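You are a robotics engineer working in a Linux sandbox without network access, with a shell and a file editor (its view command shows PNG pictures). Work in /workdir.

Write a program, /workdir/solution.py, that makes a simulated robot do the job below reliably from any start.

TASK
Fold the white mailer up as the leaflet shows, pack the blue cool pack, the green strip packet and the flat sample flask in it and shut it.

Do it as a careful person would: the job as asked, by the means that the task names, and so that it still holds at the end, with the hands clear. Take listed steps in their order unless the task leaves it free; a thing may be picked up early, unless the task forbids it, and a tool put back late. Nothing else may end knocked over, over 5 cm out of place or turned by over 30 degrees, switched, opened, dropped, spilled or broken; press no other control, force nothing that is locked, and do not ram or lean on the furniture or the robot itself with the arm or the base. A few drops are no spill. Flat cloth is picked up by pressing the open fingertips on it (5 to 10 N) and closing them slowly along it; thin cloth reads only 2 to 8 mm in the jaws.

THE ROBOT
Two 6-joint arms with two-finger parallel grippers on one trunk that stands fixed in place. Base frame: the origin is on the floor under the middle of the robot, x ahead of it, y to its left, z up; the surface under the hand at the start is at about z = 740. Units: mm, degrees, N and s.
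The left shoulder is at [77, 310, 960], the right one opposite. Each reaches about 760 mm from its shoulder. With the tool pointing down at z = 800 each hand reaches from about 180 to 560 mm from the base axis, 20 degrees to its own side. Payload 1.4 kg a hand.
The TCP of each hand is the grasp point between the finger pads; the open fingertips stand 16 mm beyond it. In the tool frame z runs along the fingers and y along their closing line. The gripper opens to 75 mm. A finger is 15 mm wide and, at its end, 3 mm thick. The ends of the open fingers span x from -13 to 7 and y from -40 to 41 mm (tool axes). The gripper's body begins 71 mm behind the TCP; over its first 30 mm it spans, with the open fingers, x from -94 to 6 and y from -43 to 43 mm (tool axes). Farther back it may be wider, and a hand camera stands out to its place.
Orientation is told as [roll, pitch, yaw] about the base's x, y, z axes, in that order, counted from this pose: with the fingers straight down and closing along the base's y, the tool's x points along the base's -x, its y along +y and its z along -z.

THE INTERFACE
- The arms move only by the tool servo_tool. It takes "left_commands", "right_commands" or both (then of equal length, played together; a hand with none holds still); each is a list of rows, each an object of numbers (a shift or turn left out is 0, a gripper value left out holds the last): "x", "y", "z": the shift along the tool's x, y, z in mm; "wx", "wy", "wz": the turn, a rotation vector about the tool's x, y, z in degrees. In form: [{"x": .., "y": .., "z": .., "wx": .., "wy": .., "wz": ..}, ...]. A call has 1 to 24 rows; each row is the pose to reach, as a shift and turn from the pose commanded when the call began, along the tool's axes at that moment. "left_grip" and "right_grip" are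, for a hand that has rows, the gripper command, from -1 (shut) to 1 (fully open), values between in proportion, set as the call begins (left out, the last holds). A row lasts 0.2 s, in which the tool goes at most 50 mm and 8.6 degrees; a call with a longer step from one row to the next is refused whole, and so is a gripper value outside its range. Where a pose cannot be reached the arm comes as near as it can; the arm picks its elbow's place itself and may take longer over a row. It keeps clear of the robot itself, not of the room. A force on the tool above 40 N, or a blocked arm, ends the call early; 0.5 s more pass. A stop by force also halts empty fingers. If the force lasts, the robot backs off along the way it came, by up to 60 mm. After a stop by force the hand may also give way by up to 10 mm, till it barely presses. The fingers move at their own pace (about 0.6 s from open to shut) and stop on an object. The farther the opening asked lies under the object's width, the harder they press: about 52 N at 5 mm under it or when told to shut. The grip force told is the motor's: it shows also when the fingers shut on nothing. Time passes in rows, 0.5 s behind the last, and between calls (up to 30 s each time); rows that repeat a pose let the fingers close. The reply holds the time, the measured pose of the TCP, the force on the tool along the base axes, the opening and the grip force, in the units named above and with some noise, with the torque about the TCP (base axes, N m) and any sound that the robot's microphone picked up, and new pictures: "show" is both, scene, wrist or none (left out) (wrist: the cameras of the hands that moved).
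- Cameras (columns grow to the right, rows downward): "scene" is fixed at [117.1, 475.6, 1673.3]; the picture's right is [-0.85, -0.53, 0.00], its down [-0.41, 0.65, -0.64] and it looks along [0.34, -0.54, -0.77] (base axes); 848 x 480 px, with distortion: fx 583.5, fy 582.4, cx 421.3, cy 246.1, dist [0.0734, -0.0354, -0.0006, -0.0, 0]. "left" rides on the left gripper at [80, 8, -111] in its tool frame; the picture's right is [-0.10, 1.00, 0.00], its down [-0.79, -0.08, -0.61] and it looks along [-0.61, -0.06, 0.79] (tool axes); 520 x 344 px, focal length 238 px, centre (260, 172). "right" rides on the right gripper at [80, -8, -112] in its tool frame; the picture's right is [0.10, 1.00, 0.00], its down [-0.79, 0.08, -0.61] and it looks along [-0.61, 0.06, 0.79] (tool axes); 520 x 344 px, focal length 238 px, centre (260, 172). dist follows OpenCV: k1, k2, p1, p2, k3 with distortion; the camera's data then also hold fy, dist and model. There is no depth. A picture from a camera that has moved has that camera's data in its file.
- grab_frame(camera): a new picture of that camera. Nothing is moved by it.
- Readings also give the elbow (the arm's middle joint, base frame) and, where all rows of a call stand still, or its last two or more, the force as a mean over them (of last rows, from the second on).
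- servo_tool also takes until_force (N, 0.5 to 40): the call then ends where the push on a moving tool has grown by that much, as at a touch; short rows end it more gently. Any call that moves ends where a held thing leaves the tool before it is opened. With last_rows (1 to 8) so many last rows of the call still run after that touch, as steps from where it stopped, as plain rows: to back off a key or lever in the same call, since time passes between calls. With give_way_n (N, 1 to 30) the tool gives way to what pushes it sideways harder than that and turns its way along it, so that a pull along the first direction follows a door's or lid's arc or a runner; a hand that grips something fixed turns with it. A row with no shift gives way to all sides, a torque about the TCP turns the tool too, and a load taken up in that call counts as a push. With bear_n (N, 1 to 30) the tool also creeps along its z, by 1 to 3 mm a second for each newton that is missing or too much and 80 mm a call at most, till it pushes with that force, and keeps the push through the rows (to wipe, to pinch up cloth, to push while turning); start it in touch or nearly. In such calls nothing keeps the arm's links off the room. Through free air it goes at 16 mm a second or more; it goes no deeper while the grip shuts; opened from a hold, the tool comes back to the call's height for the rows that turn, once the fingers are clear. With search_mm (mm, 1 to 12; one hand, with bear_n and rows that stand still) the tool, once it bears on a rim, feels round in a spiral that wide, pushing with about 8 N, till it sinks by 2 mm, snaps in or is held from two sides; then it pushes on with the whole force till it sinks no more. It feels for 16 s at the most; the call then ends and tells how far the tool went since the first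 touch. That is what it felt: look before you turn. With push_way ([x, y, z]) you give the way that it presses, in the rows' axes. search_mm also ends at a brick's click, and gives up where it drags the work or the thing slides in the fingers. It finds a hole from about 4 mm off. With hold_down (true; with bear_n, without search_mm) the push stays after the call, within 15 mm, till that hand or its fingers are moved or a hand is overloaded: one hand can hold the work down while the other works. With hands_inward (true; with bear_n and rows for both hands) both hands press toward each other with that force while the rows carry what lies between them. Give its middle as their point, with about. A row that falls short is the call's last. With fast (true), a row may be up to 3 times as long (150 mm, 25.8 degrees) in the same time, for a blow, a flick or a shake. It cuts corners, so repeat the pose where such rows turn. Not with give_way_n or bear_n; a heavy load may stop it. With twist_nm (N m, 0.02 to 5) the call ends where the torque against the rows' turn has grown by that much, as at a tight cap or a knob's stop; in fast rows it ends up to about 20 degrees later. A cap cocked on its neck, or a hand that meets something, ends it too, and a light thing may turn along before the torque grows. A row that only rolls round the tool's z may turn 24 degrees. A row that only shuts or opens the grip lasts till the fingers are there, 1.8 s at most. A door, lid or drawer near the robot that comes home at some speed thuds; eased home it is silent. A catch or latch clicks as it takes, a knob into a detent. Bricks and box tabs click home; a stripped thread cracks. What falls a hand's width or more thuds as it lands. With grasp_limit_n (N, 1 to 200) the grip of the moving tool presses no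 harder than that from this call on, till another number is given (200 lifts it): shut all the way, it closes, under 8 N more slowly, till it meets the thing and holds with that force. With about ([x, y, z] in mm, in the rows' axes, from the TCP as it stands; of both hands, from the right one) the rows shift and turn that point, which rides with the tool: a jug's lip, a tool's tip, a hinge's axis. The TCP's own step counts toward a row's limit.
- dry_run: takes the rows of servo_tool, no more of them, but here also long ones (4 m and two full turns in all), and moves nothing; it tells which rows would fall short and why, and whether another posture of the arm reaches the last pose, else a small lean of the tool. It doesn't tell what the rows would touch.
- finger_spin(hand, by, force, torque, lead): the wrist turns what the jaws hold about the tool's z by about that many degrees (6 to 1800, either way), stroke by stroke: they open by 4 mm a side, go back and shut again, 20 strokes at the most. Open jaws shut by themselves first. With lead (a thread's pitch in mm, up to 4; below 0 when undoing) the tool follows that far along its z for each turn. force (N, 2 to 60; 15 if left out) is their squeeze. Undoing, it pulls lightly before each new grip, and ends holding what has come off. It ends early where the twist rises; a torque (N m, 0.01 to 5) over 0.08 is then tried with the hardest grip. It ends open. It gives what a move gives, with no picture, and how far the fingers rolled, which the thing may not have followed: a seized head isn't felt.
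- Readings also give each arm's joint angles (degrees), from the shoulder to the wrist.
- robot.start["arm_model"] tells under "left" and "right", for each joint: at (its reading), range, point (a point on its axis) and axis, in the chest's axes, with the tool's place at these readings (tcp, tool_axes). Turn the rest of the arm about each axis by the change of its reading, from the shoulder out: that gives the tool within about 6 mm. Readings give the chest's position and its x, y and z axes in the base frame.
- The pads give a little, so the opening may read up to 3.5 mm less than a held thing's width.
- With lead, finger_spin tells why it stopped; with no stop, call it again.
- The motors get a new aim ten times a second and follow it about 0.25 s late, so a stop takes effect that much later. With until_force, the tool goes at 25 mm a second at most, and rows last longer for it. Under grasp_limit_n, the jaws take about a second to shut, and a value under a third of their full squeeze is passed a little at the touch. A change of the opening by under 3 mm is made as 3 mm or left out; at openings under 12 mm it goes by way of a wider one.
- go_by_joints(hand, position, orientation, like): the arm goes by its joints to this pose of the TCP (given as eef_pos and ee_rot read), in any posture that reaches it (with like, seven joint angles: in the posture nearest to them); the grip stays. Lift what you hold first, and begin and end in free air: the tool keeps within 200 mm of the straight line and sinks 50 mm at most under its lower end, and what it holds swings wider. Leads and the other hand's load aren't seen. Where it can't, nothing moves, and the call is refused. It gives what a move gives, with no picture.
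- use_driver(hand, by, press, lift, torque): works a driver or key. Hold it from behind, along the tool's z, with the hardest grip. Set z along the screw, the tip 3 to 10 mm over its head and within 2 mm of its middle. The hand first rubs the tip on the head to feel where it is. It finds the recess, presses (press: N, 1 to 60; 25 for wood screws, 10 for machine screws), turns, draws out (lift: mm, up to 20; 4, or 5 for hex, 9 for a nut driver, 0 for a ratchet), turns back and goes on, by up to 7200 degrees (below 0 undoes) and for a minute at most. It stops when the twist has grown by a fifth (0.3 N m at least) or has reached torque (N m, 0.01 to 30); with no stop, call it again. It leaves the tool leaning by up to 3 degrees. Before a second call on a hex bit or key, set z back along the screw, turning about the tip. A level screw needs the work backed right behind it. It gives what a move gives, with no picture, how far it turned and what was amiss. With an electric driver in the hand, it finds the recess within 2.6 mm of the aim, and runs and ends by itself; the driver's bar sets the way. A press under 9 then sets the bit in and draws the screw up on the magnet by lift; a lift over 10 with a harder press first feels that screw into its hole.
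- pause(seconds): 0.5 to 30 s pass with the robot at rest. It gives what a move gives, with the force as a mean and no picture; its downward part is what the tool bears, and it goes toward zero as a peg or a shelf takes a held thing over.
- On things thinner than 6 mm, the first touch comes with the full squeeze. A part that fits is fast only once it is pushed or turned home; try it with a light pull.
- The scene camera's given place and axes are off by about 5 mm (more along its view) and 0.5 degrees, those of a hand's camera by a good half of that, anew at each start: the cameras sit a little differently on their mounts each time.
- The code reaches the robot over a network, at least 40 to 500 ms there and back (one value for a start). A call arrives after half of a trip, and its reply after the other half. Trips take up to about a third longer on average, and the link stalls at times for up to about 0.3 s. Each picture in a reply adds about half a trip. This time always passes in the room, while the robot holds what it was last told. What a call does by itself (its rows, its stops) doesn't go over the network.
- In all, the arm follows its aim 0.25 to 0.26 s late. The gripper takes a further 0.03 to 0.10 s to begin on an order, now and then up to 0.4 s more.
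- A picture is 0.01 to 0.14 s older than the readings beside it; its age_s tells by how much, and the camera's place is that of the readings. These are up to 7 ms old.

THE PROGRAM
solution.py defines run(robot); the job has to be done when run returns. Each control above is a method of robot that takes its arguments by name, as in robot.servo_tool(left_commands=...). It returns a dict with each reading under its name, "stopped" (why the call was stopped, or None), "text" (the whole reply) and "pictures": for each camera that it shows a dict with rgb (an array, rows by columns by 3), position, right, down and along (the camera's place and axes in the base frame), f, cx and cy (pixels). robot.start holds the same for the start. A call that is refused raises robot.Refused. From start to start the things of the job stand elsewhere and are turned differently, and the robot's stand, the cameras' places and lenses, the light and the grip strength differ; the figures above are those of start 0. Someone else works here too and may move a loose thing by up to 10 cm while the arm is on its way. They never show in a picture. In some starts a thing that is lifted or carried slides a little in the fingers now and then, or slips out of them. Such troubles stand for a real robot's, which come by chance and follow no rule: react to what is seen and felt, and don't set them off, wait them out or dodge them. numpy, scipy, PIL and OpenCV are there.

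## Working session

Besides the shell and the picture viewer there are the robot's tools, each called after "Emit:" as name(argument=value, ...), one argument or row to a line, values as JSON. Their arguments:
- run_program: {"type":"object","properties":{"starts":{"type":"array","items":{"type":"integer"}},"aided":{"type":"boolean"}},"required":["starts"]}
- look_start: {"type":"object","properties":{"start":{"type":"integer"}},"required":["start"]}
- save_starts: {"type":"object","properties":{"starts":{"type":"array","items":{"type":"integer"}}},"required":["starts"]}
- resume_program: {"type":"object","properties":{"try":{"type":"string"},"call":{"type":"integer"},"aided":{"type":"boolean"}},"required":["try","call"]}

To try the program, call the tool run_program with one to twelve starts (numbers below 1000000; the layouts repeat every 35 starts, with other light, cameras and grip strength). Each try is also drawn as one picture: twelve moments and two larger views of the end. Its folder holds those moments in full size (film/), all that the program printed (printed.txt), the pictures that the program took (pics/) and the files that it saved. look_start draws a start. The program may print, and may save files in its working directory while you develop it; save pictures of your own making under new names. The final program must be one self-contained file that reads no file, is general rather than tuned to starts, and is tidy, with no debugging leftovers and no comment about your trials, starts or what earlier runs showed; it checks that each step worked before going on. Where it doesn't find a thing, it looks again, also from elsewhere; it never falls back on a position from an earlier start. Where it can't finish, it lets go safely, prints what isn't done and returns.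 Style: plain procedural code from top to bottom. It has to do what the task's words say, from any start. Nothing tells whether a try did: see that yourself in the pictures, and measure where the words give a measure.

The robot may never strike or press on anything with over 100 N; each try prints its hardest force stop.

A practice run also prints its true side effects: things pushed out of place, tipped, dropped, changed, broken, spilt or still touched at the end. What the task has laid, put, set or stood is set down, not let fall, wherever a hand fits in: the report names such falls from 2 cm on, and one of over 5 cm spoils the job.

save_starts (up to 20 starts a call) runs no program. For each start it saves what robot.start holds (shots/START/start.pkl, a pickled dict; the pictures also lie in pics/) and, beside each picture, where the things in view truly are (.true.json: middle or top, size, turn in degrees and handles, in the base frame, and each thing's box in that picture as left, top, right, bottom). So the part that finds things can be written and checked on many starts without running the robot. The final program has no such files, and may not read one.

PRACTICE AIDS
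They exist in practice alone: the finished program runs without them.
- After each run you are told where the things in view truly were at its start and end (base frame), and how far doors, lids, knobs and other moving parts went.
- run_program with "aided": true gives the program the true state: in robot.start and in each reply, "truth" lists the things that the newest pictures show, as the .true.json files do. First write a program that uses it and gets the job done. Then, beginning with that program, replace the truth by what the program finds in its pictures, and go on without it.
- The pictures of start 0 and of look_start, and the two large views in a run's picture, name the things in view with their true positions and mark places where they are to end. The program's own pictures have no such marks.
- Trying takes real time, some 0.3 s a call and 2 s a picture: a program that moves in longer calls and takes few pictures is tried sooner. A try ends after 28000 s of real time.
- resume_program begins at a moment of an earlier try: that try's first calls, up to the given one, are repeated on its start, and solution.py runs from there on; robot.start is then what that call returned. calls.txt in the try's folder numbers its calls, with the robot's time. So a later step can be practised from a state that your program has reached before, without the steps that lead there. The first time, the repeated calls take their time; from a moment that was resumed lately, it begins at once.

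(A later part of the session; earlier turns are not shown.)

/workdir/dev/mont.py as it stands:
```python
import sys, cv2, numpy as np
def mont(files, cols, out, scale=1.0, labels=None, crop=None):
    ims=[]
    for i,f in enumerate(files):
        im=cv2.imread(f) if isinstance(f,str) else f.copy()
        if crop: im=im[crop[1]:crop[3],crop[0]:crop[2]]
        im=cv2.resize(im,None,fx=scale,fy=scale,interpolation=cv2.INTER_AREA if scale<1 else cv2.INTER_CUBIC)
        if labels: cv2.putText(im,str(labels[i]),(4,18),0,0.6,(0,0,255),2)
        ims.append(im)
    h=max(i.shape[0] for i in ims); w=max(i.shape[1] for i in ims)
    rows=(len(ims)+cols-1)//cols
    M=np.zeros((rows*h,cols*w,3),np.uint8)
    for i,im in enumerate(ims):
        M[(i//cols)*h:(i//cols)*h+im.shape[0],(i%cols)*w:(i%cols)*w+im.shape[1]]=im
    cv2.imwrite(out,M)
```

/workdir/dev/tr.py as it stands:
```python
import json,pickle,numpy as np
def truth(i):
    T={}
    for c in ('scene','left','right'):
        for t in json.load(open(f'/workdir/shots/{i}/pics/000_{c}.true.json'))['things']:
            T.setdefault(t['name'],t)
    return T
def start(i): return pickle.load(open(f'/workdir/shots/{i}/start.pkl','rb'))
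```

```bash
cd /workdir/dev; python3 -c "
from tr import *
from collections import defaultdict
A=defaultdict(lambda: defaultdict(list))
for i in range(35):
    T=truth(i); m=T['white mailer']; c=np.array(m['centre']); a=np.radians(m['yaw'])
    # refine yaw from pivots
    if 'white mailer right outer wall' in T and 'white mailer left outer wall' in T:
        d=np.array(T['white mailer right outer wall']['centre'])-np.array(T['white mailer left outer wall']['centre']); a=np.arctan2(d[1],d[0])
    R=np.array([[np.cos(a),-np.sin(a),0],[np.sin(a),np.cos(a),0],[0,0,1]])
    for n,t in T.items():
        if n.startswith('white'):
            for k in ('centre','pivot','top'):
                if k in t: A[n][k].append(R.T@(np.array(t[k])-c))
            if 'handles' in t: A[n]['handle'].append(R.T@(np.array(t['handles'][0])-c))
            if 'axis' in t: A[n]['axis'].append(R.T@np.array(t['axis']))
            if 'now' in t: A[n]['now'].append([t['now']]+t['shut_open'])
for n in sorted(A):
    print(n, ' '.join(f'{k}={np.round(np.mean(v,0),1)}' for k,v in A[n].items()), len(A[n]['centre']), np.round(np.std(A[n]['centre'],0),1) if len(A[n]['centre']) else '')
"
python3 -c "
import cv2
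im=cv2.imread('../shots/18/pics/000_scene.png')
cv2.imwrite('z.png',cv2.resize(im[0:460,260:848],None,fx=3,fy=3,interpolation=cv2.INTER_CUBIC))
"
```

```text
white mailer centre=[0. 0. 0.] 35 [0. 0. 0.]
white mailer back wall centre=[ 0.  85.5  0. ] pivot=[-0. 54.  0.] axis=[1. 0. 0.] now=[ 0. 90.  0.] 28 [0.4 0.3 0. ]
white mailer front wall centre=[  0.  -85.3   0. ] pivot=[  0.1 -54.1   0. ] axis=[-1. -0.  0.] now=[ 0. 90.  0.] 29 [0.4 0.4 0. ]
white mailer inside top=[0. 4. 2.] 0 
white mailer left back ear centre=[-118.9   84.1    0. ] pivot=[-94.9  86.2   0. ] handle=[-136.9   80.3    0. ] axis=[0. 1. 0.] now=[ 0. 90.  0.] 19 [0.5 0.4 0. ]
white mailer left front ear centre=[-118.8  -84.     0. ] pivot=[-94.9 -86.2   0. ] handle=[-136.9  -80.3    0. ] axis=[-0.  1.  0.] now=[ 0. 90.  0.] 30 [0.5 0.6 0. ]
white mailer left inner wall centre=[-1.99e+02  1.00e-01  0.00e+00] pivot=[-1.68e+02  1.00e-01  0.00e+00] handle=[-2.223e+02  2.000e-01  0.000e+00] axis=[-0.  1.  0.] now=[ 0. 90.  0.] 25 [0.4 0.6 0. ]
white mailer left lid wing centre=[-110.3  169.7    0. ] pivot=[-87.1 167.8   0. ] handle=[-133.   180.2    0. ] axis=[0. 1. 0.] now=[ 0. 90.  0.] 14 [0.6 0.5 0. ]
white mailer left outer wall centre=[-1.3e+02 -1.0e-01  0.0e+00] pivot=[-98.4   0.    0. ] axis=[-0.  1.  0.] now=[ 0. 90.  0.] 32 [0.3 0.4 0. ]
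white mailer left wall top centre=[-1.65e+02  1.00e-01  0.00e+00] pivot=[-1.612e+02  1.000e-01  0.000e+00] axis=[-0.  1.  0.] now=[ 0. 90.  0.] 28 [0.5 0.5 0. ]
white mailer lid centre=[-1.000e-01  1.693e+02  0.000e+00] pivot=[ -0. 117.   0.] axis=[ 1. -0.  0.] now=[ 0. 90.  0.] 12 [0.7 0.4 0. ]
white mailer right back ear centre=[118.8  83.9   0. ] pivot=[94.8 86.1  0. ] handle=[136.8  80.1   0. ] axis=[ 0. -1.  0.] now=[ 0. 90.  0.] 28 [0.5 0.5 0. ]
white mailer right front ear centre=[118.7 -84.1   0. ] pivot=[ 95.  -86.3   0. ] handle=[136.9 -80.2   0. ] axis=[ 0. -1.  0.] now=[ 0. 90.  0.] 29 [0.4 0.4 0. ]
white mailer right inner wall centre=[ 1.991e+02 -1.000e-01  0.000e+00] pivot=[ 1.682e+02 -1.000e-01  0.000e+00] handle=[ 2.223e+02 -2.000e-01  0.000e+00] axis=[ 0. -1.  0.] now=[ 0. 90.  0.] 26 [0.4 0.6 0. ]
white mailer right lid wing centre=[110.4 169.4   0. ] pivot=[ 87.2 167.7   0. ] handle=[133.1 179.9   0. ] axis=[ 0. -1.  0.] now=[ 0. 90.  0.] 16 [0.5 0.4 0. ]
white mailer right outer wall centre=[ 1.3e+02 -1.0e-01  0.0e+00] pivot=[98.2 -0.1  0. ] axis=[ 0. -1.  0.] now=[ 0. 90.  0.] 32 [0.4 0.4 0. ]
white mailer right wall top centre=[ 1.65e+02 -1.00e-01  0.00e+00] pivot=[ 1.613e+02 -1.000e-01  0.000e+00] axis=[ 0. -1.  0.] now=[ 0. 90.  0.] 29 [0.3 0.4 0. ]
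white mailer tuck flap centre=[ -0.  249.4   0. ] pivot=[ -0.  221.5   0. ] handle=[-2.000e-01  2.695e+02  0.000e+00] axis=[1. 0. 0.] now=[ 0. 90.  0.] 8 [0.8 0.4 0. ]
```

View /workdir/dev/z.png

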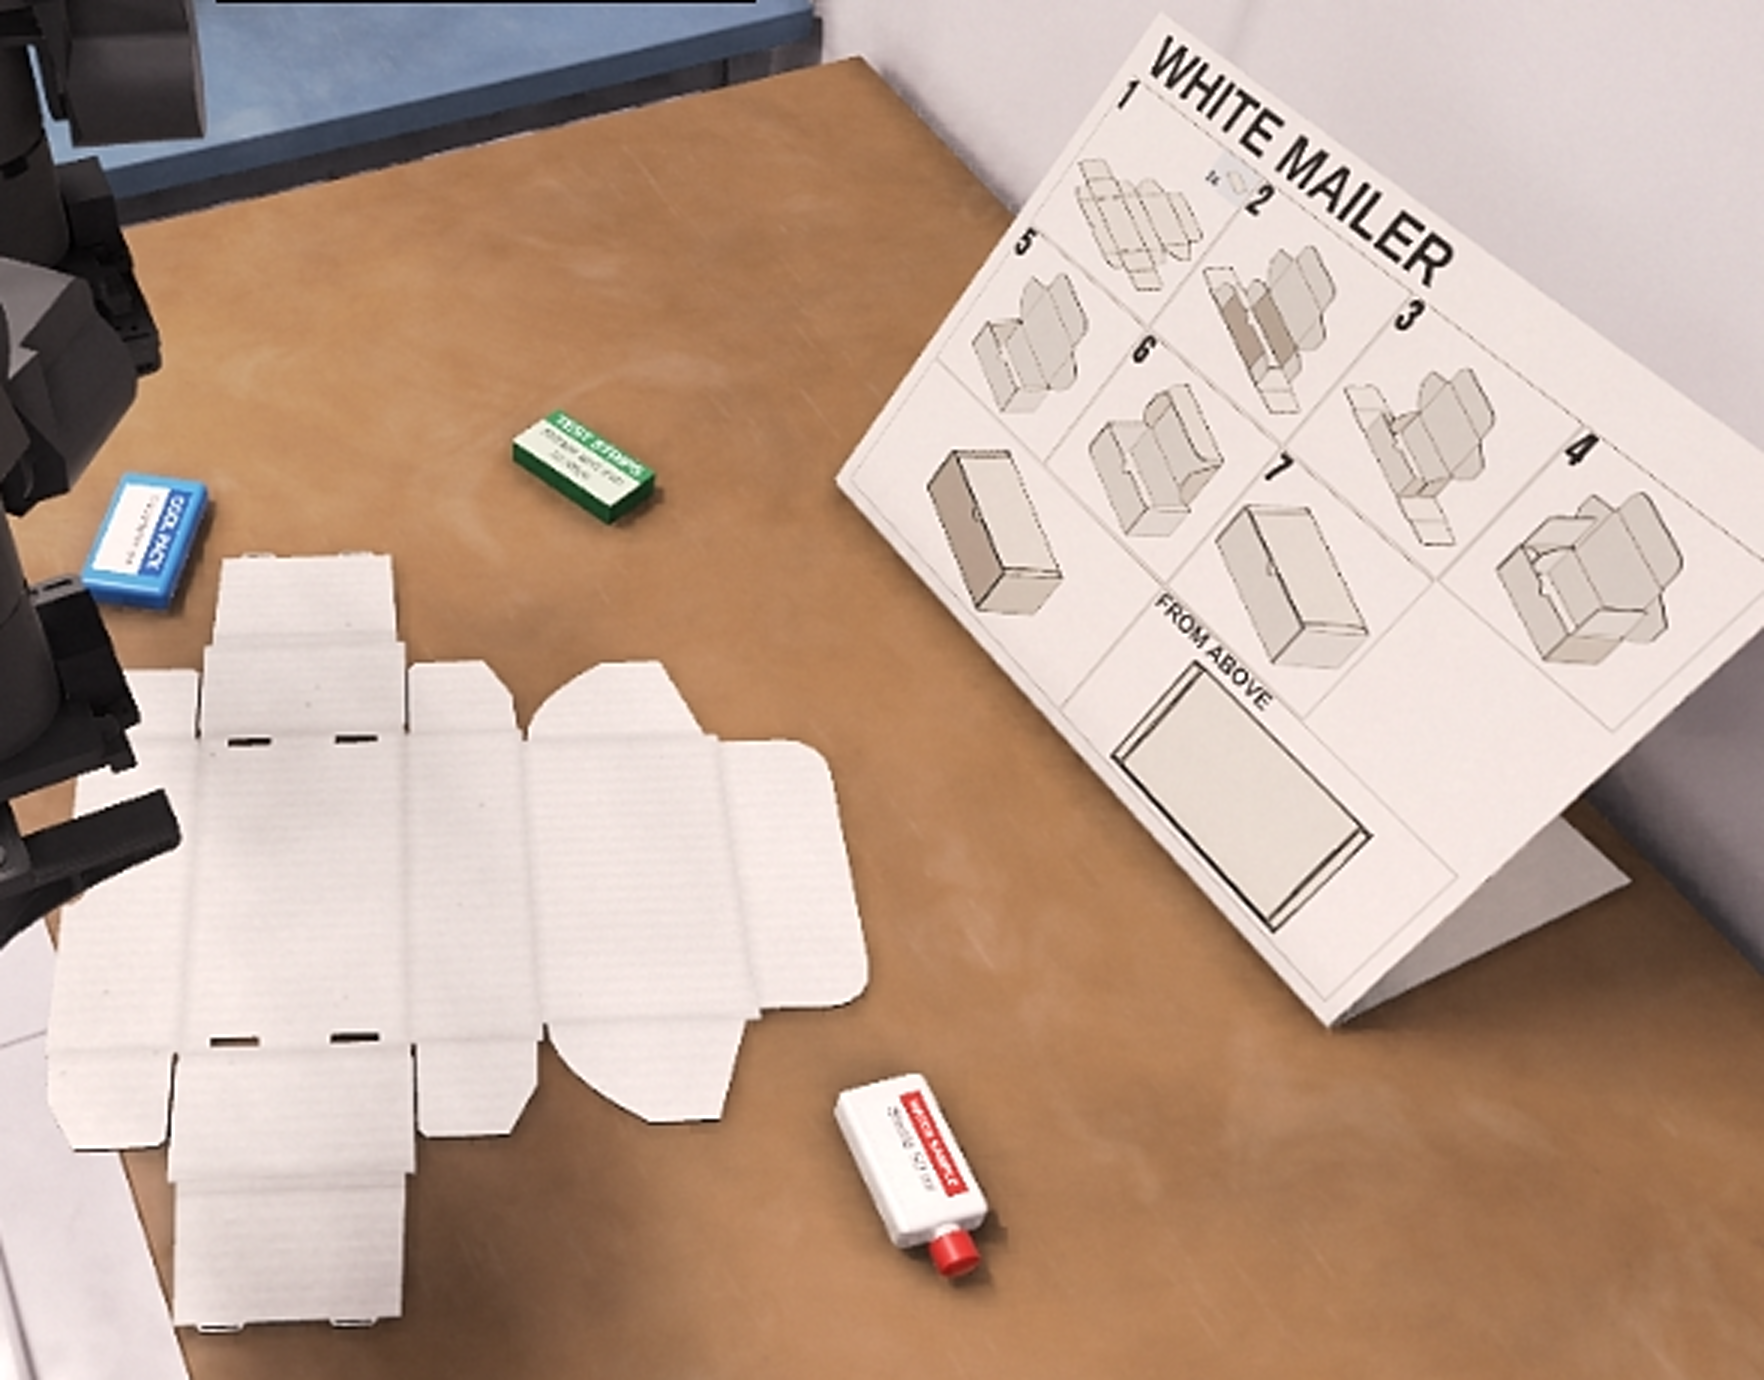

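```bash
cd /workdir/dev; cat > k0.py <<'E'
from tr import *
from scipy.spatial.transform import Rotation as Rot
np.set_printoptions(precision=2,suppress=True,linewidth=160)
def fk(m,q):
    R=np.eye(3);p=np.zeros(3); pts=[];axs=[]
    for a,pt,q0,qq in zip(m['axis'],m['point'],m['at'],q):
        a=np.array(a);pt=np.array(pt)
        pts.append(R@pt+p);axs.append(R@a)
        if np.linalg.norm(a)<.5: continue
        r=Rot.from_rotvec(a/np.linalg.norm(a)*np.radians(qq-q0)).as_matrix()
        p=R@(pt-r@pt)+p; R=R@r
    return R@np.array(m['tcp'])+p, R@np.array(m['tool_axes']).T, np.array(pts),np.array(axs)
for i in (0,1,2):
  s=start(i)
  for h in ('left','right'):
    m=s['arm_model'][h]
    p,R,pts,axs=fk(m,[0,0,0,90,0,90,0])
    if i==0: print(h,p,'\n',R,'\n',np.c_[pts,axs])
    else: print(h,p, s['chest position'], s[h+'_eef_pos'],m['tcp'])
E
python3 k0.py
```

```text
left [565.25 300.11 280.  ] 
 [[-0. -0.  1.]
 [ 0.  1.  0.]
 [-1. -0. -0.]] 
 [[ 60.   300.   -40.9    0.     0.    -1.  ]
 [ 80.02 299.97   0.    -0.     1.     0.  ]
 [ 80.02 299.97   0.     0.     0.     0.  ]
 [ 80.   299.96 264.01  -0.     1.    -0.  ]
 [324.99 300.03 323.98  -0.     1.     0.  ]
 [398.96 300.05 363.54   0.     0.     1.  ]
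 [434.29 300.01 323.93  -1.    -0.     0.  ]]
right [ 565.27 -299.98  279.98] 
 [[ 0.  0.  1.]
 [ 0.  1. -0.]
 [-1.  0. -0.]] 
 [[  60.   -300.    -40.9     0.      0.      1.  ]
 [  80.   -299.98    0.      0.      1.      0.  ]
 [  80.   -299.98    0.      0.      0.      0.  ]
 [  80.03 -299.94  264.03    0.      1.     -0.  ]
 [ 324.99 -299.99  324.      0.      1.      0.  ]
 [ 399.   -300.    363.5    -0.      0.     -1.  ]
 [ 434.29 -300.05  323.97    1.     -0.     -0.  ]]
left [565.31 300.   279.96] [0.1, 0.0, 960.0] [347.5, 301.9, 979.6] [347.4, 301.9, 19.6]
right [ 565.35 -300.06  280.01] [0.1, 0.0, 960.0] [270.1, -32.1, 952.3] [270.0, -32.1, -7.6]
left [565.3  300.01 279.98] [-0.1, -0.0, 959.9] [343.1, 197.2, 952.7] [342.9, 197.4, -7.4]
right [ 565.41 -300.02  279.98] [-0.1, -0.0, 959.9] [266.9, -59.7, 952.3] [266.8, -59.6, -7.5]
```

```bash
cd /workdir/dev; cat > lib.py <<'E'
import numpy as np, cv2, time, pickle, os
from scipy.spatial.transform import Rotation as Rot
np.set_printoptions(precision=1,suppress=True,linewidth=170)
R0=np.diag([-1.,1.,-1.])
def rv(v): return Rot.from_rotvec(np.radians(v)).as_matrix()
def rx(a): return rv([a,0,0])
def ry(a): return rv([0,a,0])
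def rz(a): return rv([0,0,a])
def logr(R): return np.degrees(Rot.from_matrix(R).as_rotvec())
def rpy2R(e): return Rot.from_euler('xyz',e,degrees=True).as_matrix()@R0
def R2rpy(R): return Rot.from_matrix(R@R0).as_euler('xyz',degrees=True)
def unit(v): v=np.array(v,float); return v/np.linalg.norm(v)
def A(*v): return np.array(v,float)
def frame(z,y):
    z=unit(z); y=np.array(y,float); y=unit(y-z*(y@z)); return np.c_[np.cross(y,z),y,z]
def pose(r,h): return np.array(r[h+'_eef_pos']),rpy2R(r[h+'_ee_rot'])
class B:
    def __init__(s,robot):
        s.rb=robot; s.r=robot.start; s.cmd={h:pose(s.r,h) for h in('left','right')}; s.n=0; s.log=[]
    def rows(s,h,poses):
        p0,Ra=s.cmd[h]; out=[]
        for p,R in poses:
            d=Ra.T@(p-p0); w=logr(Ra.T@R)
            out.append(dict(x=d[0],y=d[1],z=d[2],wx=w[0],wy=w[1],wz=w[2]))
        return [{k:float(v) for k,v in o.items()} for o in out]
    def play(s,paths,grips=None,**kw):
        n=max(len(v) for v in paths.values())
        paths={h:v+[v[-1]]*(n-len(v)) for h,v in paths.items()}
        show=kw.pop('show',None)
        for i in range(0,n,24):
            a={h+'_commands':s.rows(h,v[i:i+24]) for h,v in paths.items()}
            for h,g in (grips or {}).items(): a[h+'_grip']=g
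            if show and i+24>=n: a['show']=show
            s.r=s.rb.servo_tool(**a,**kw); s.n+=1
            for h,v in paths.items(): s.cmd[h]=v[i:i+24][-1]
            if s.r['stopped']:
                print('STOP',s.r['stopped']); break
        return s.r
    def line(s,a,b,step=30,ang=7,n=None):
        w=logr(a[1].T@b[1])
        n=n or max(1,int(np.ceil(max(np.linalg.norm(b[0]-a[0])/step,np.linalg.norm(w)/ang))))
        return [(a[0]+(b[0]-a[0])*k/n,a[1]@rv(w*k/n)) for k in range(1,n+1)]
    def go(s,grips=None,step=30,**kw):
        t={h:kw.pop(h) for h in('left','right') if h in kw}
        return s.play({h:s.line(s.cmd[h],v,step) for h,v in t.items()},grips,**kw)
    def st(s,h,tag=''):
        p,R=pose(s.r,h)
        print(f'[{s.n}] {tag} {h} p',p,'err',p-s.cmd[h][0],'rerr',logr(R@s.cmd[h][1].T),'F',np.array(s.r[h+'_ft_force']),'w',s.r[h+'_width'],'q',np.array(s.r[h+'_joint angles']))
    def snap(s,cam,name=None):
        r=s.rb.grab_frame(camera=cam); s.n+=1
        s.log.append((name,cam,r,s.r)); 
        return r
E
cat > ../solution.py <<'E'
import sys,os
sys.path.insert(0,'/workdir/dev')
from lib import *
def run(robot):
    print(os.getcwd(), [x for x in dir(robot) if not x.startswith('_')])
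    b=B(robot)
    print(robot.start.get('truth'))
    # look at each other's gripper
    b.go(left=(A(330,150,950),frame([0,-1,-.6],[-1,0,0])),right=(A(330,-30,880),R0),show='both')
    print(b.r['text']); print(b.r.keys())
    b.st('left');b.st('right')
    for yaw in (90,-45,-90):
        b.go(right=(A(330,-30,880),rz(yaw)@R0)); b.st('right'); r=b.snap('left')
    print(r['text'],r.keys())
    b.go(right=(A(330,-30,880),R0),grips={'right':-1}); b.st('right'); b.snap('left'); b.snap('right')
    b.go(right=(A(330,-30,880),rz(90)@R0)); b.st('right'); b.snap('left')
    b.go(right=(A(300,-300,950),R0),left=(A(350,200,950),R0),grips={'right':1}); b.st('right')
    b.go(left=(A(640,60,920),ry(-40)@R0),show='both'); b.st('left')
    b.go(left=(A(450,100,900),ry(-10)@R0),show='both'); b.st('left')
    b.go(left=(A(380,100,800),R0),show='both'); b.st('left')
E
```

```text
(no output)
```

Emit:
run_program(
  starts=[27],
  aided=true,
)

```text
start 27: the program ran to its end; ended at 30 s after 16 calls; force stops 0; side effects: none; picture: runs/003_start27/film.png
truly, at the start (base frame, mm): white mailer middle [361.0, 37.0, 741.0], turned -91.0 degrees; blue cool pack middle [421.0, 439.0, 748.0], turned 39.0 degrees; white mailer inside top [365.0, 37.0, 743.0], turned -91.0 degrees; green strip packet middle [592.0, 240.0, 748.0], turned -155.0 degrees; flat sample flask middle [461.0, -242.0, 750.0], turned 96.0 degrees; white mailer left inner wall middle [364.0, 236.0, 741.0], turned to 0.0 degrees (shut 90.0, open 0.0); white mailer right outer wall middle [359.0, -93.0, 741.0], turned to -0.0 degrees (shut 90.0, open 0.0); white mailer right front ear middle [275.0, -80.0, 741.0], turned to -0.0 degrees (shut 90.0, open 0.0); white mailer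 right wall top middle [359.0, -128.0, 741.0], turned to 0.0 degrees (shut 90.0, open 0.0); white mailer left wall top middle [363.0, 202.0, 741.0], turned to 0.0 degrees (shut 90.0, open 0.0); white mailer right inner wall middle [358.0, -162.0, 741.0], turned to 0.0 degrees (shut 90.0, open 0.0); white mailer left outer wall middle [363.0, 167.0, 741.0], turned to -0.0 degrees (shut 90.0, open 0.0); white mailer right back ear middle [443.0, -83.0, 741.0], turned to 0.0 degrees (shut 90.0, open 0.0); white mailer front wall middle [276.0, 38.0, 741.0], turned to 0.0 degrees (shut 90.0, open 0.0); white mailer left front ear middle [278.0, 157.0, 741.0], turned to -0.0 degrees (shut 90.0, open 0.0); white mailer left back ear middle [447.0, 155.0, 741.0], turned to 0.0 degrees (shut 90.0, open 0.0)
truly, at the end (base frame, mm): white mailer middle [361.0, 37.0, 741.0], turned -91.0 degrees; blue cool pack middle [421.0, 439.0, 748.0], turned 39.0 degrees; white mailer inside top [365.0, 37.0, 743.0], turned -91.0 degrees; green strip packet middle [592.0, 240.0, 748.0], turned -155.0 degrees; flat sample flask middle [461.0, -242.0, 750.0], turned 96.0 degrees; white mailer left outer wall middle [363.0, 167.0, 741.0], turned to -0.0 degrees (shut 90.0, open 0.0); white mailer left wall top middle [363.0, 202.0, 741.0], turned to 0.0 degrees (shut 90.0, open 0.0); white mailer left back ear middle [447.0, 155.0, 741.0], turned to 0.0 degrees (shut 90.0, open 0.0); white mailer left front ear middle [278.0, 157.0, 741.0], turned to -0.0 degrees (shut 90.0, open 0.0); white mailer back wall middle [447.0, 36.0, 741.0], turned to -0.0 degrees (shut 90.0, open 0.0); white mailer left inner wall middle [364.0, 236.0, 741.0], turned to 0.0 degrees (shut 90.0, open 0.0);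 white mailer front wall middle [276.0, 38.0, 741.0], turned to 0.0 degrees (shut 90.0, open 0.0); white mailer left lid wing middle [532.0, 145.0, 741.0], turned to 0.0 degrees (shut 90.0, open 0.0); white mailer lid middle [530.0, 35.0, 741.0], turned to -0.0 degrees (shut 90.0, open 0.0); white mailer right outer wall middle [359.0, -93.0, 741.0], turned to -0.0 degrees (shut 90.0, open 0.0); white mailer right back ear middle [443.0, -83.0, 741.0], turned to 0.0 degrees (shut 90.0, open 0.0)
truly, parts that move: white mailer left inner wall turns from 90 (shut) to 0 (open) degrees: 0 at the start, 0 to 0 on the way, 0 at the end; white mailer right outer wall turns from 90 (shut) to 0 (open) degrees: -0 at the start, -0 to -0 on the way, -0 at the end; white mailer right front ear turns from 90 (shut) to 0 (open) degrees: -0 at the start, -0 to -0 on the way, -0 at the end; white mailer right wall top turns from 90 (shut) to 0 (open) degrees: 0 at the start, 0 to 0 on the way, 0 at the end; white mailer left wall top turns from 90 (shut) to 0 (open) degrees: 0 at the start, 0 to 0 on the way, 0 at the end; white mailer right inner wall turns from 90 (shut) to 0 (open) degrees: 0 at the start, 0 to 0 on the way, 0 at the end; white mailer left outer wall turns from 90 (shut) to 0 (open) degrees: -0 at the start, -0 to -0 on the way, -0 at the end; white mailer right back ear turns from 90 (shut) to 0 (open) degrees: 0 at the start, 0 to 0 on the way, 0 at the end
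-0.01]
right_width: 74.9
right_grip_force: 0.0
right_joint angles: [40.2, 33.5, 0.0, 83.3, 63.4, 90.1, 40.2]
right_elbow: [186.9, -193.0, 1180.1]
left joints allow a turn about the tool's z of: [220.0, -30.0]
right joints allow a turn about the tool's z of: [70.0, -160.0]
chest position: [-0.2, 0.1, 959.8]
chest axes: [[1.0, 0.0, 0.0], [0.0, 1.0, 0.0], [0.0, 0.0, 1.0]]
dict_keys(['stopped', 'text', 't', 'left_eef_pos', 'left_ee_rot', 'left_ft_force', 'left_ft_torque', 'left_width', 'left_grip_force', 'left_joint angles', 'left_elbow', 'right_eef_pos', 'right_ee_rot', 'right_ft_force', 'right_ft_torque', 'right_width', 'right_grip_force', 'right_joint angles', 'right_elbow', "left joints allow a turn about the tool's z of", "right joints allow a turn about the tool's z of", 'chest position', 'chest axes', 'truth', 'pictures'])
[1]  left p [332.2 152.4 946.9] err [ 2.2  2.4 -3.1] rerr [0.7 0.  0.2] F [ 0.8  1.8 -0.8] w 74.9 q [ -3.6  11.8   0.  127.8  45.7  31.9  83.7]
[1]  right p [329.8 -35.5 883.1] err [-0.2 -5.5  3.1] rerr [-0.3  0.1  0. ] F [-1.2 -1.8 -0.6] w 74.9 q [40.2 33.5  0.  83.3 63.4 90.1 40.2]
[2]  right p [331.3 -30.8 876.2] err [ 1.3 -0.8 -3.8] rerr [-0.6  0.4 -0.6] F [ 2.4  0.8 -0.1] w 74.9 q [ 49.1  35.3   0.   82.   63.4  90.1 -40.4]
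[4]  right p [329.3 -29.1 877.9] err [-0.7  0.9 -2.1] rerr [-0.3  0.3  0.7] F [2.4 1.9 1.1] w 74.9 q [38.6 28.3  0.  92.5 59.5 90.1 82.9]
[6]  right p [331.4 -31.6 876.7] err [ 1.4 -1.6 -3.3] rerr [-0.4  0.5 11.9] F [ 2.1  1.  -0.7] w 74.9 q [ 38.8  23.4   0.  100.   57.2  90.  116.8]
taken dict_keys(['stopped', 'text', 'taken', 'truth', 'pictures'])
[8]  right p [331.3 -32.4 881.1] err [ 1.3 -2.4  1.1] rerr [ 0.1 -0.3 10.5] F [-0.9 -1.  -0.6] w 0.0 q [41.2 34.8  0.  81.6 63.3 90.1 30.7]
[11]  right p [333.  -32.9 876.9] err [ 3.  -2.9 -3.1] rerr [-0.4  0.5 10.3] F [ 1.9  1.1 -0.1] w 0.0 q [ 49.5  33.7   0.   84.5  62.5  90.  -50.8]
[13]  right p [ 353.7 -301.   944.5] err [53.7 -1.  -5.5] rerr [-0.2  0.8 11.8] F [-0.3  0.1 -0.3] w 74.9 q [  1.5  15.3   0.   95.4  70.   90.3 -10.3]
[14]  left p [622.6  69.1 926.1] err [-17.4   9.1   6.1] rerr [-0.5  1.8 -0.1] F [-2.8  0.9  0.5] w 74.9 q [ 24.9  66.5   0.   19.1  58.7 104.6  20.2]
[15]  left p [434.2 109.2 904.5] err [-15.8   9.2   4.5] rerr [ 0.4  2.3 -0.2] F [-1.  -0.1 -0.1] w 74.9 q [25.9 37.2  0.  71.4 64.6 93.7 25.4]
[16]  left p [361.4 109.4 814. ] err [-18.6   9.4  14. ] rerr [0.3 1.8 0.1] F [ 1.8 -0.1 -0.2] w 74.9 q [28.6 37.   0.  94.6 50.1 89.4 28.7]
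```

```bash
cd /workdir/runs/003_start27; ls . pics film; head -c 2500 printed.txt | cut -c1-400; cut -c1-200 calls.txt
```

```text
.:
calls.txt
film
film.png
pics
printed.txt
solution.py

film:
00_0s.png
01_4s.png
02_4s.png
03_11s.png
04_17s.png
05_23s.png
06_23s.png
07_26s.png
08_28s.png
09_30s.png
10_30s.png
11_30s.png

pics:
000_left.json
000_left.png
000_right.json
000_right.png
000_scene.json
000_scene.png
001_left.json
001_left.png
001_right.json
001_right.png
001_scene.json
001_scene.png
003_left.json
003_left.png
006_left.json
006_left.png
008_left.json
008_left.png
011_left.json
011_left.png
012_right.json
012_right.png
014_left.json
014_left.png
017_left.json
017_left.png
017_scene.json
017_scene.png
018_left.json
018_left.png
018_scene.json
018_scene.png
019_left.json
019_left.png
019_scene.json
019_scene.png
/workdir/runs/003_start27 ['Refused', 'start']
[{'name': 'white mailer', 'centre': [361.0, 37.0, 741.0], 'size': [196.0, 108.0, 3.0], 'yaw': -91.0, 'tilt': 0, 'foot_top_z': [740.0, 743.0]}, {'name': 'blue cool pack', 'centre': [421.0, 439.0, 748.0], 'size': [95.0, 52.0, 17.0], 'yaw': 39.0, 'tilt': 0, 'foot_top_z': [740.0, 757.0]}, {'name': 'white mailer inside', 'top': [365.0, 37.0, 743.0], 'size': [152.0, 81.0], 'yaw': -91.0}, {'name': 'green
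1 3.6 s servo_tool
2 6.8 s servo_tool
3 6.9 s grab_frame
4 11.5 s servo_tool
5 11.5 s grab_frame
6 13.3 s servo_tool
7 13.3 s grab_frame
8 16.5 s servo_tool
9 16.6 s grab_frame
10 16.6 s grab_frame
11 19.8 s servo_tool
12 19.9 s grab_frame
13 23.4 s servo_tool
14 26.2 s servo_tool
15 28.3 s servo_tool
16 29.9 s servo_tool
```

```bash
cd /workdir/dev; python3 -c "
from mont import *
import glob
f=[x for x in sorted(glob.glob('../runs/003_start27/pics/0*.png')) if 'scene' not in x and '/000' not in x]
mont(f[:9],3,'z.png',1.2,[x.split('/')[-1] for x in f])
mont(f[8:10],1,'z2.png',2.2,[x.split('/')[-1] for x in f[8:]])
"
```

```text
(no output)
```

View /workdir/dev/z.png

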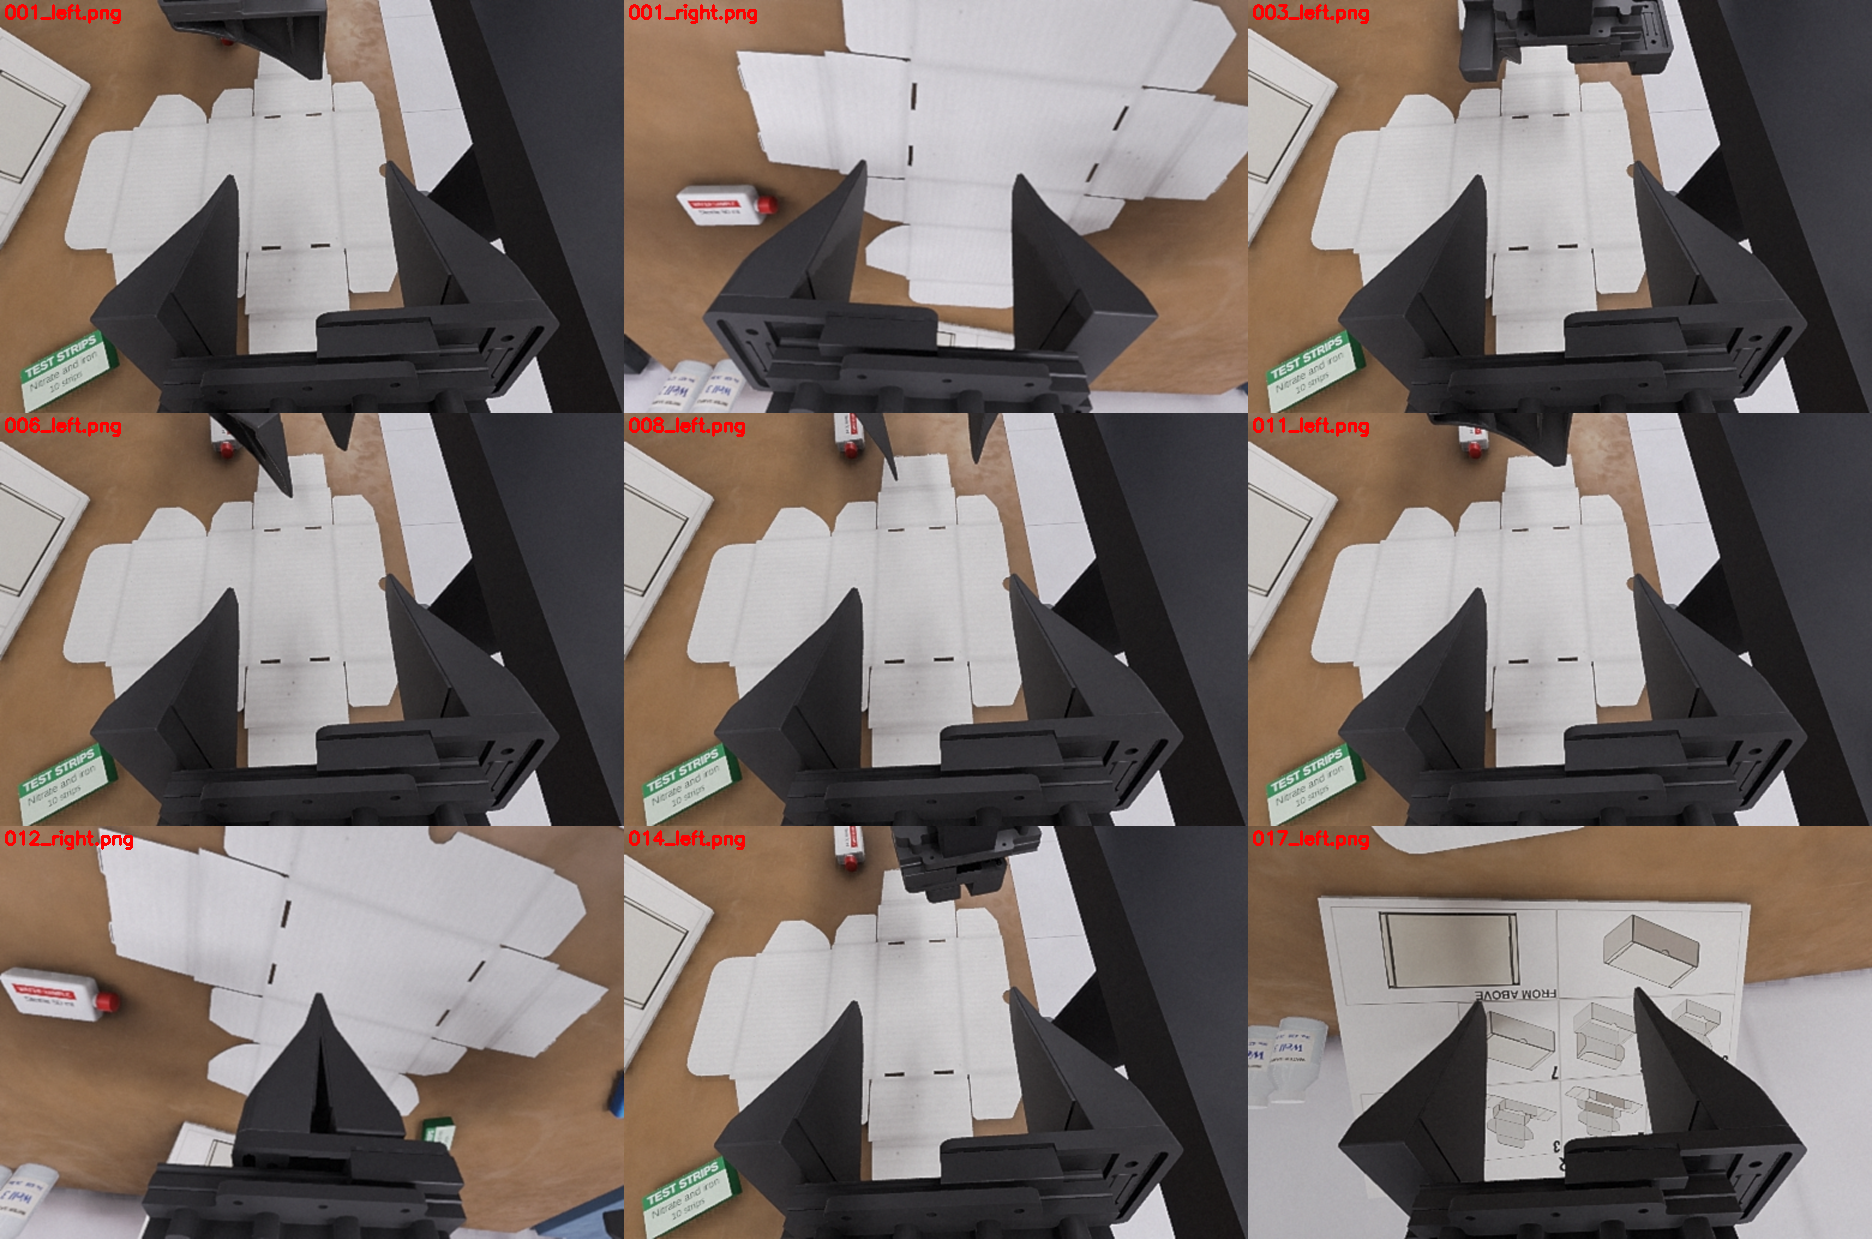

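View /workdir/dev/z2.png

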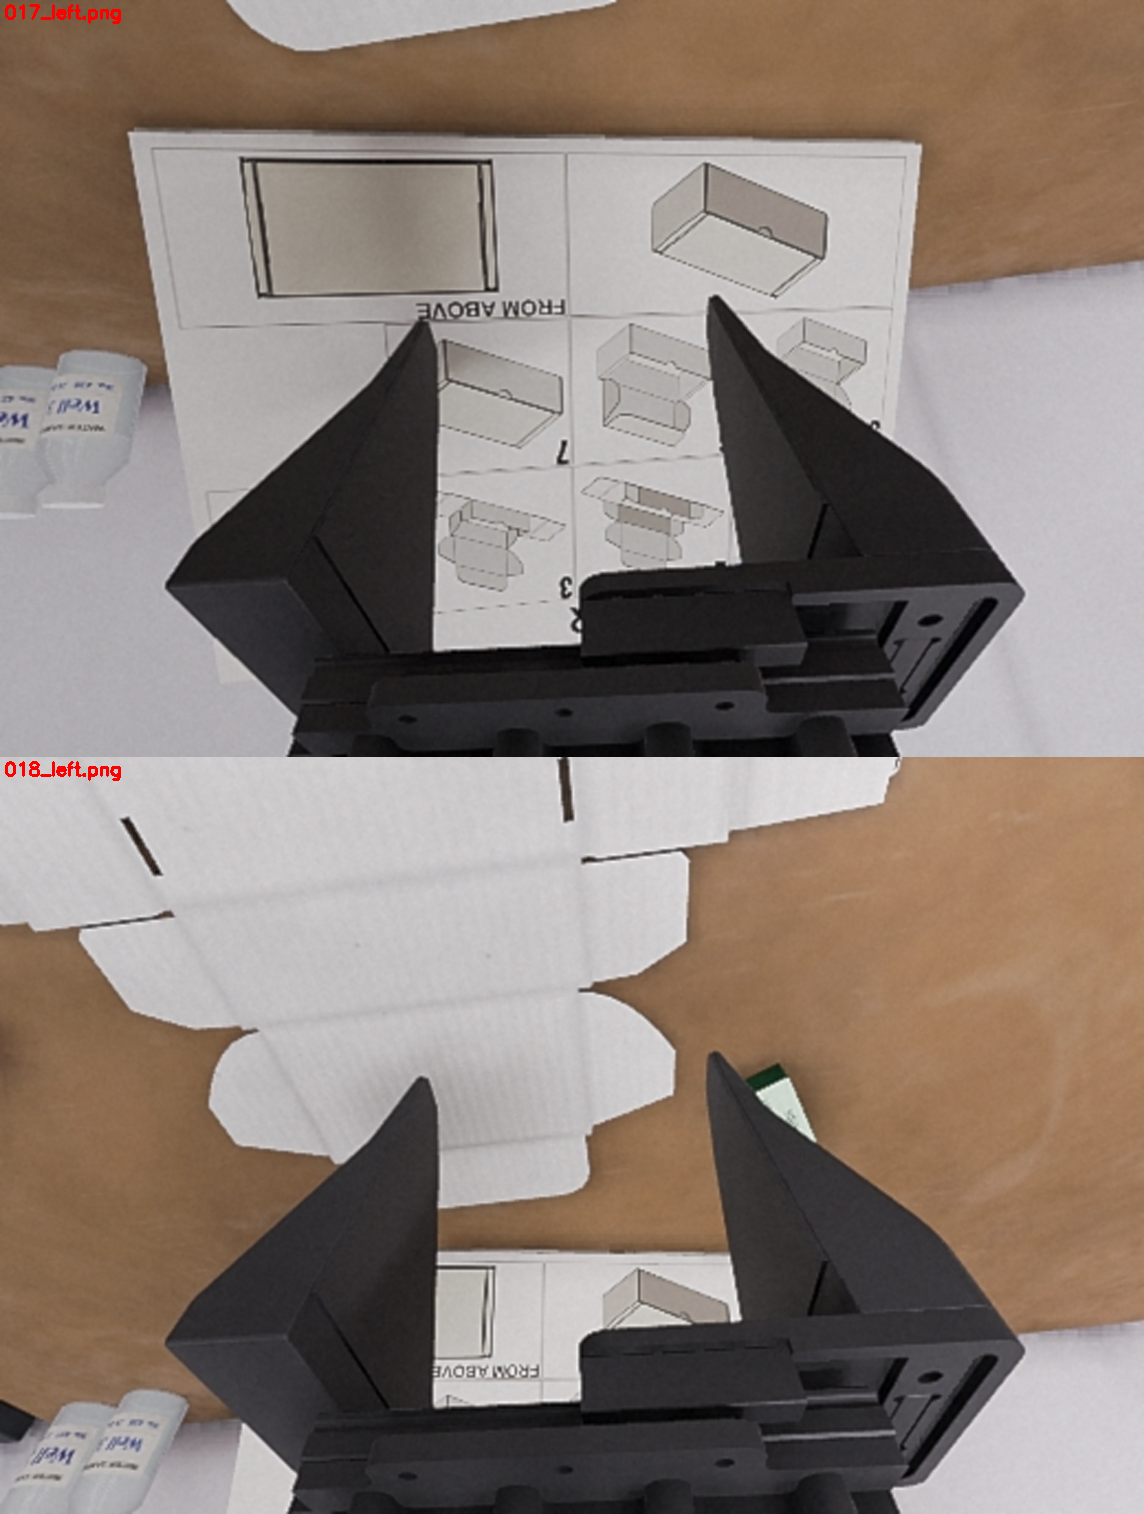

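```bash
cd /workdir/dev; cat > cam.py <<'E'
import numpy as np, cv2, json
def loadpic(path):
    c=json.load(open(path.replace('.png','.json'))); c={k:(np.array(v) if isinstance(v,list) else v) for k,v in c.items()}
    c['rgb']=cv2.imread(path)[:,:,::-1].copy(); return c
def camR(c):
    R=np.c_[c['right'],c['down'],c['along']]; u,_,v=np.linalg.svd(R); return u@v
def proj(c,P,R=None,p=None):
    R=camR(c) if R is None else R; p=c['position'] if p is None else p
    q=(np.asarray(P,float)-p)@R; z=np.maximum(q[...,2],1e-3); x=q[...,0]/z; y=q[...,1]/z
    if 'dist' in c:
        k1,k2,p1,p2,k3=c['dist']; r=np.minimum(x*x+y*y,1.5); g=1+k1*r+k2*r*r+k3*r**3
        x,y=x*g+2*p1*x*y+p2*(r+2*x*x),y*g+p1*(r+2*y*y)+2*p2*x*y
    return np.stack([c['f']*x+c['cx'],c.get('fy',c['f'])*y+c['cy']],-1)
def rect(c,org,yaw,xr,yr,s=3,z=742.5):
    X,Y=np.meshgrid(np.arange(xr[0],xr[1],1/s),np.arange(yr[1],yr[0],-1/s)); a=np.radians(yaw)
    P=np.stack([org[0]+X*np.cos(a)-Y*np.sin(a),org[1]+X*np.sin(a)+Y*np.cos(a),X*0+z],-1)
    uv=proj(c,P).astype(np.float32)
    return cv2.remap(c['rgb'],uv[...,0],uv[...,1],cv2.INTER_CUBIC)
E
python3 -c "
from cam import *
c=loadpic('../runs/003_start27/pics/001_left.png')
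c=loadpic('../shots/18/pics/000_scene.png')
s=3.5
im=rect(c,(434,48),-110,(-245,245),(-130,295),s)[:,:,::-1].copy()
for x in range(-240,241,20):
    cv2.line(im,(int((x+245)*s),0),(int((x+245)*s),2000),(255,200,0),1); cv2.putText(im,str(x),(int((x+245)*s),12),0,.45,(0,0,0),1)
for y in range(-120,291,20):
    cv2.line(im,(0,int((295-y)*s)),(2000,int((295-y)*s)),(255,200,0),1); cv2.putText(im,str(y),(0,int((295-y)*s)),0,.45,(0,0,0),1)
cv2.imwrite('z.png',im)
"
```

```text
(no output)
```

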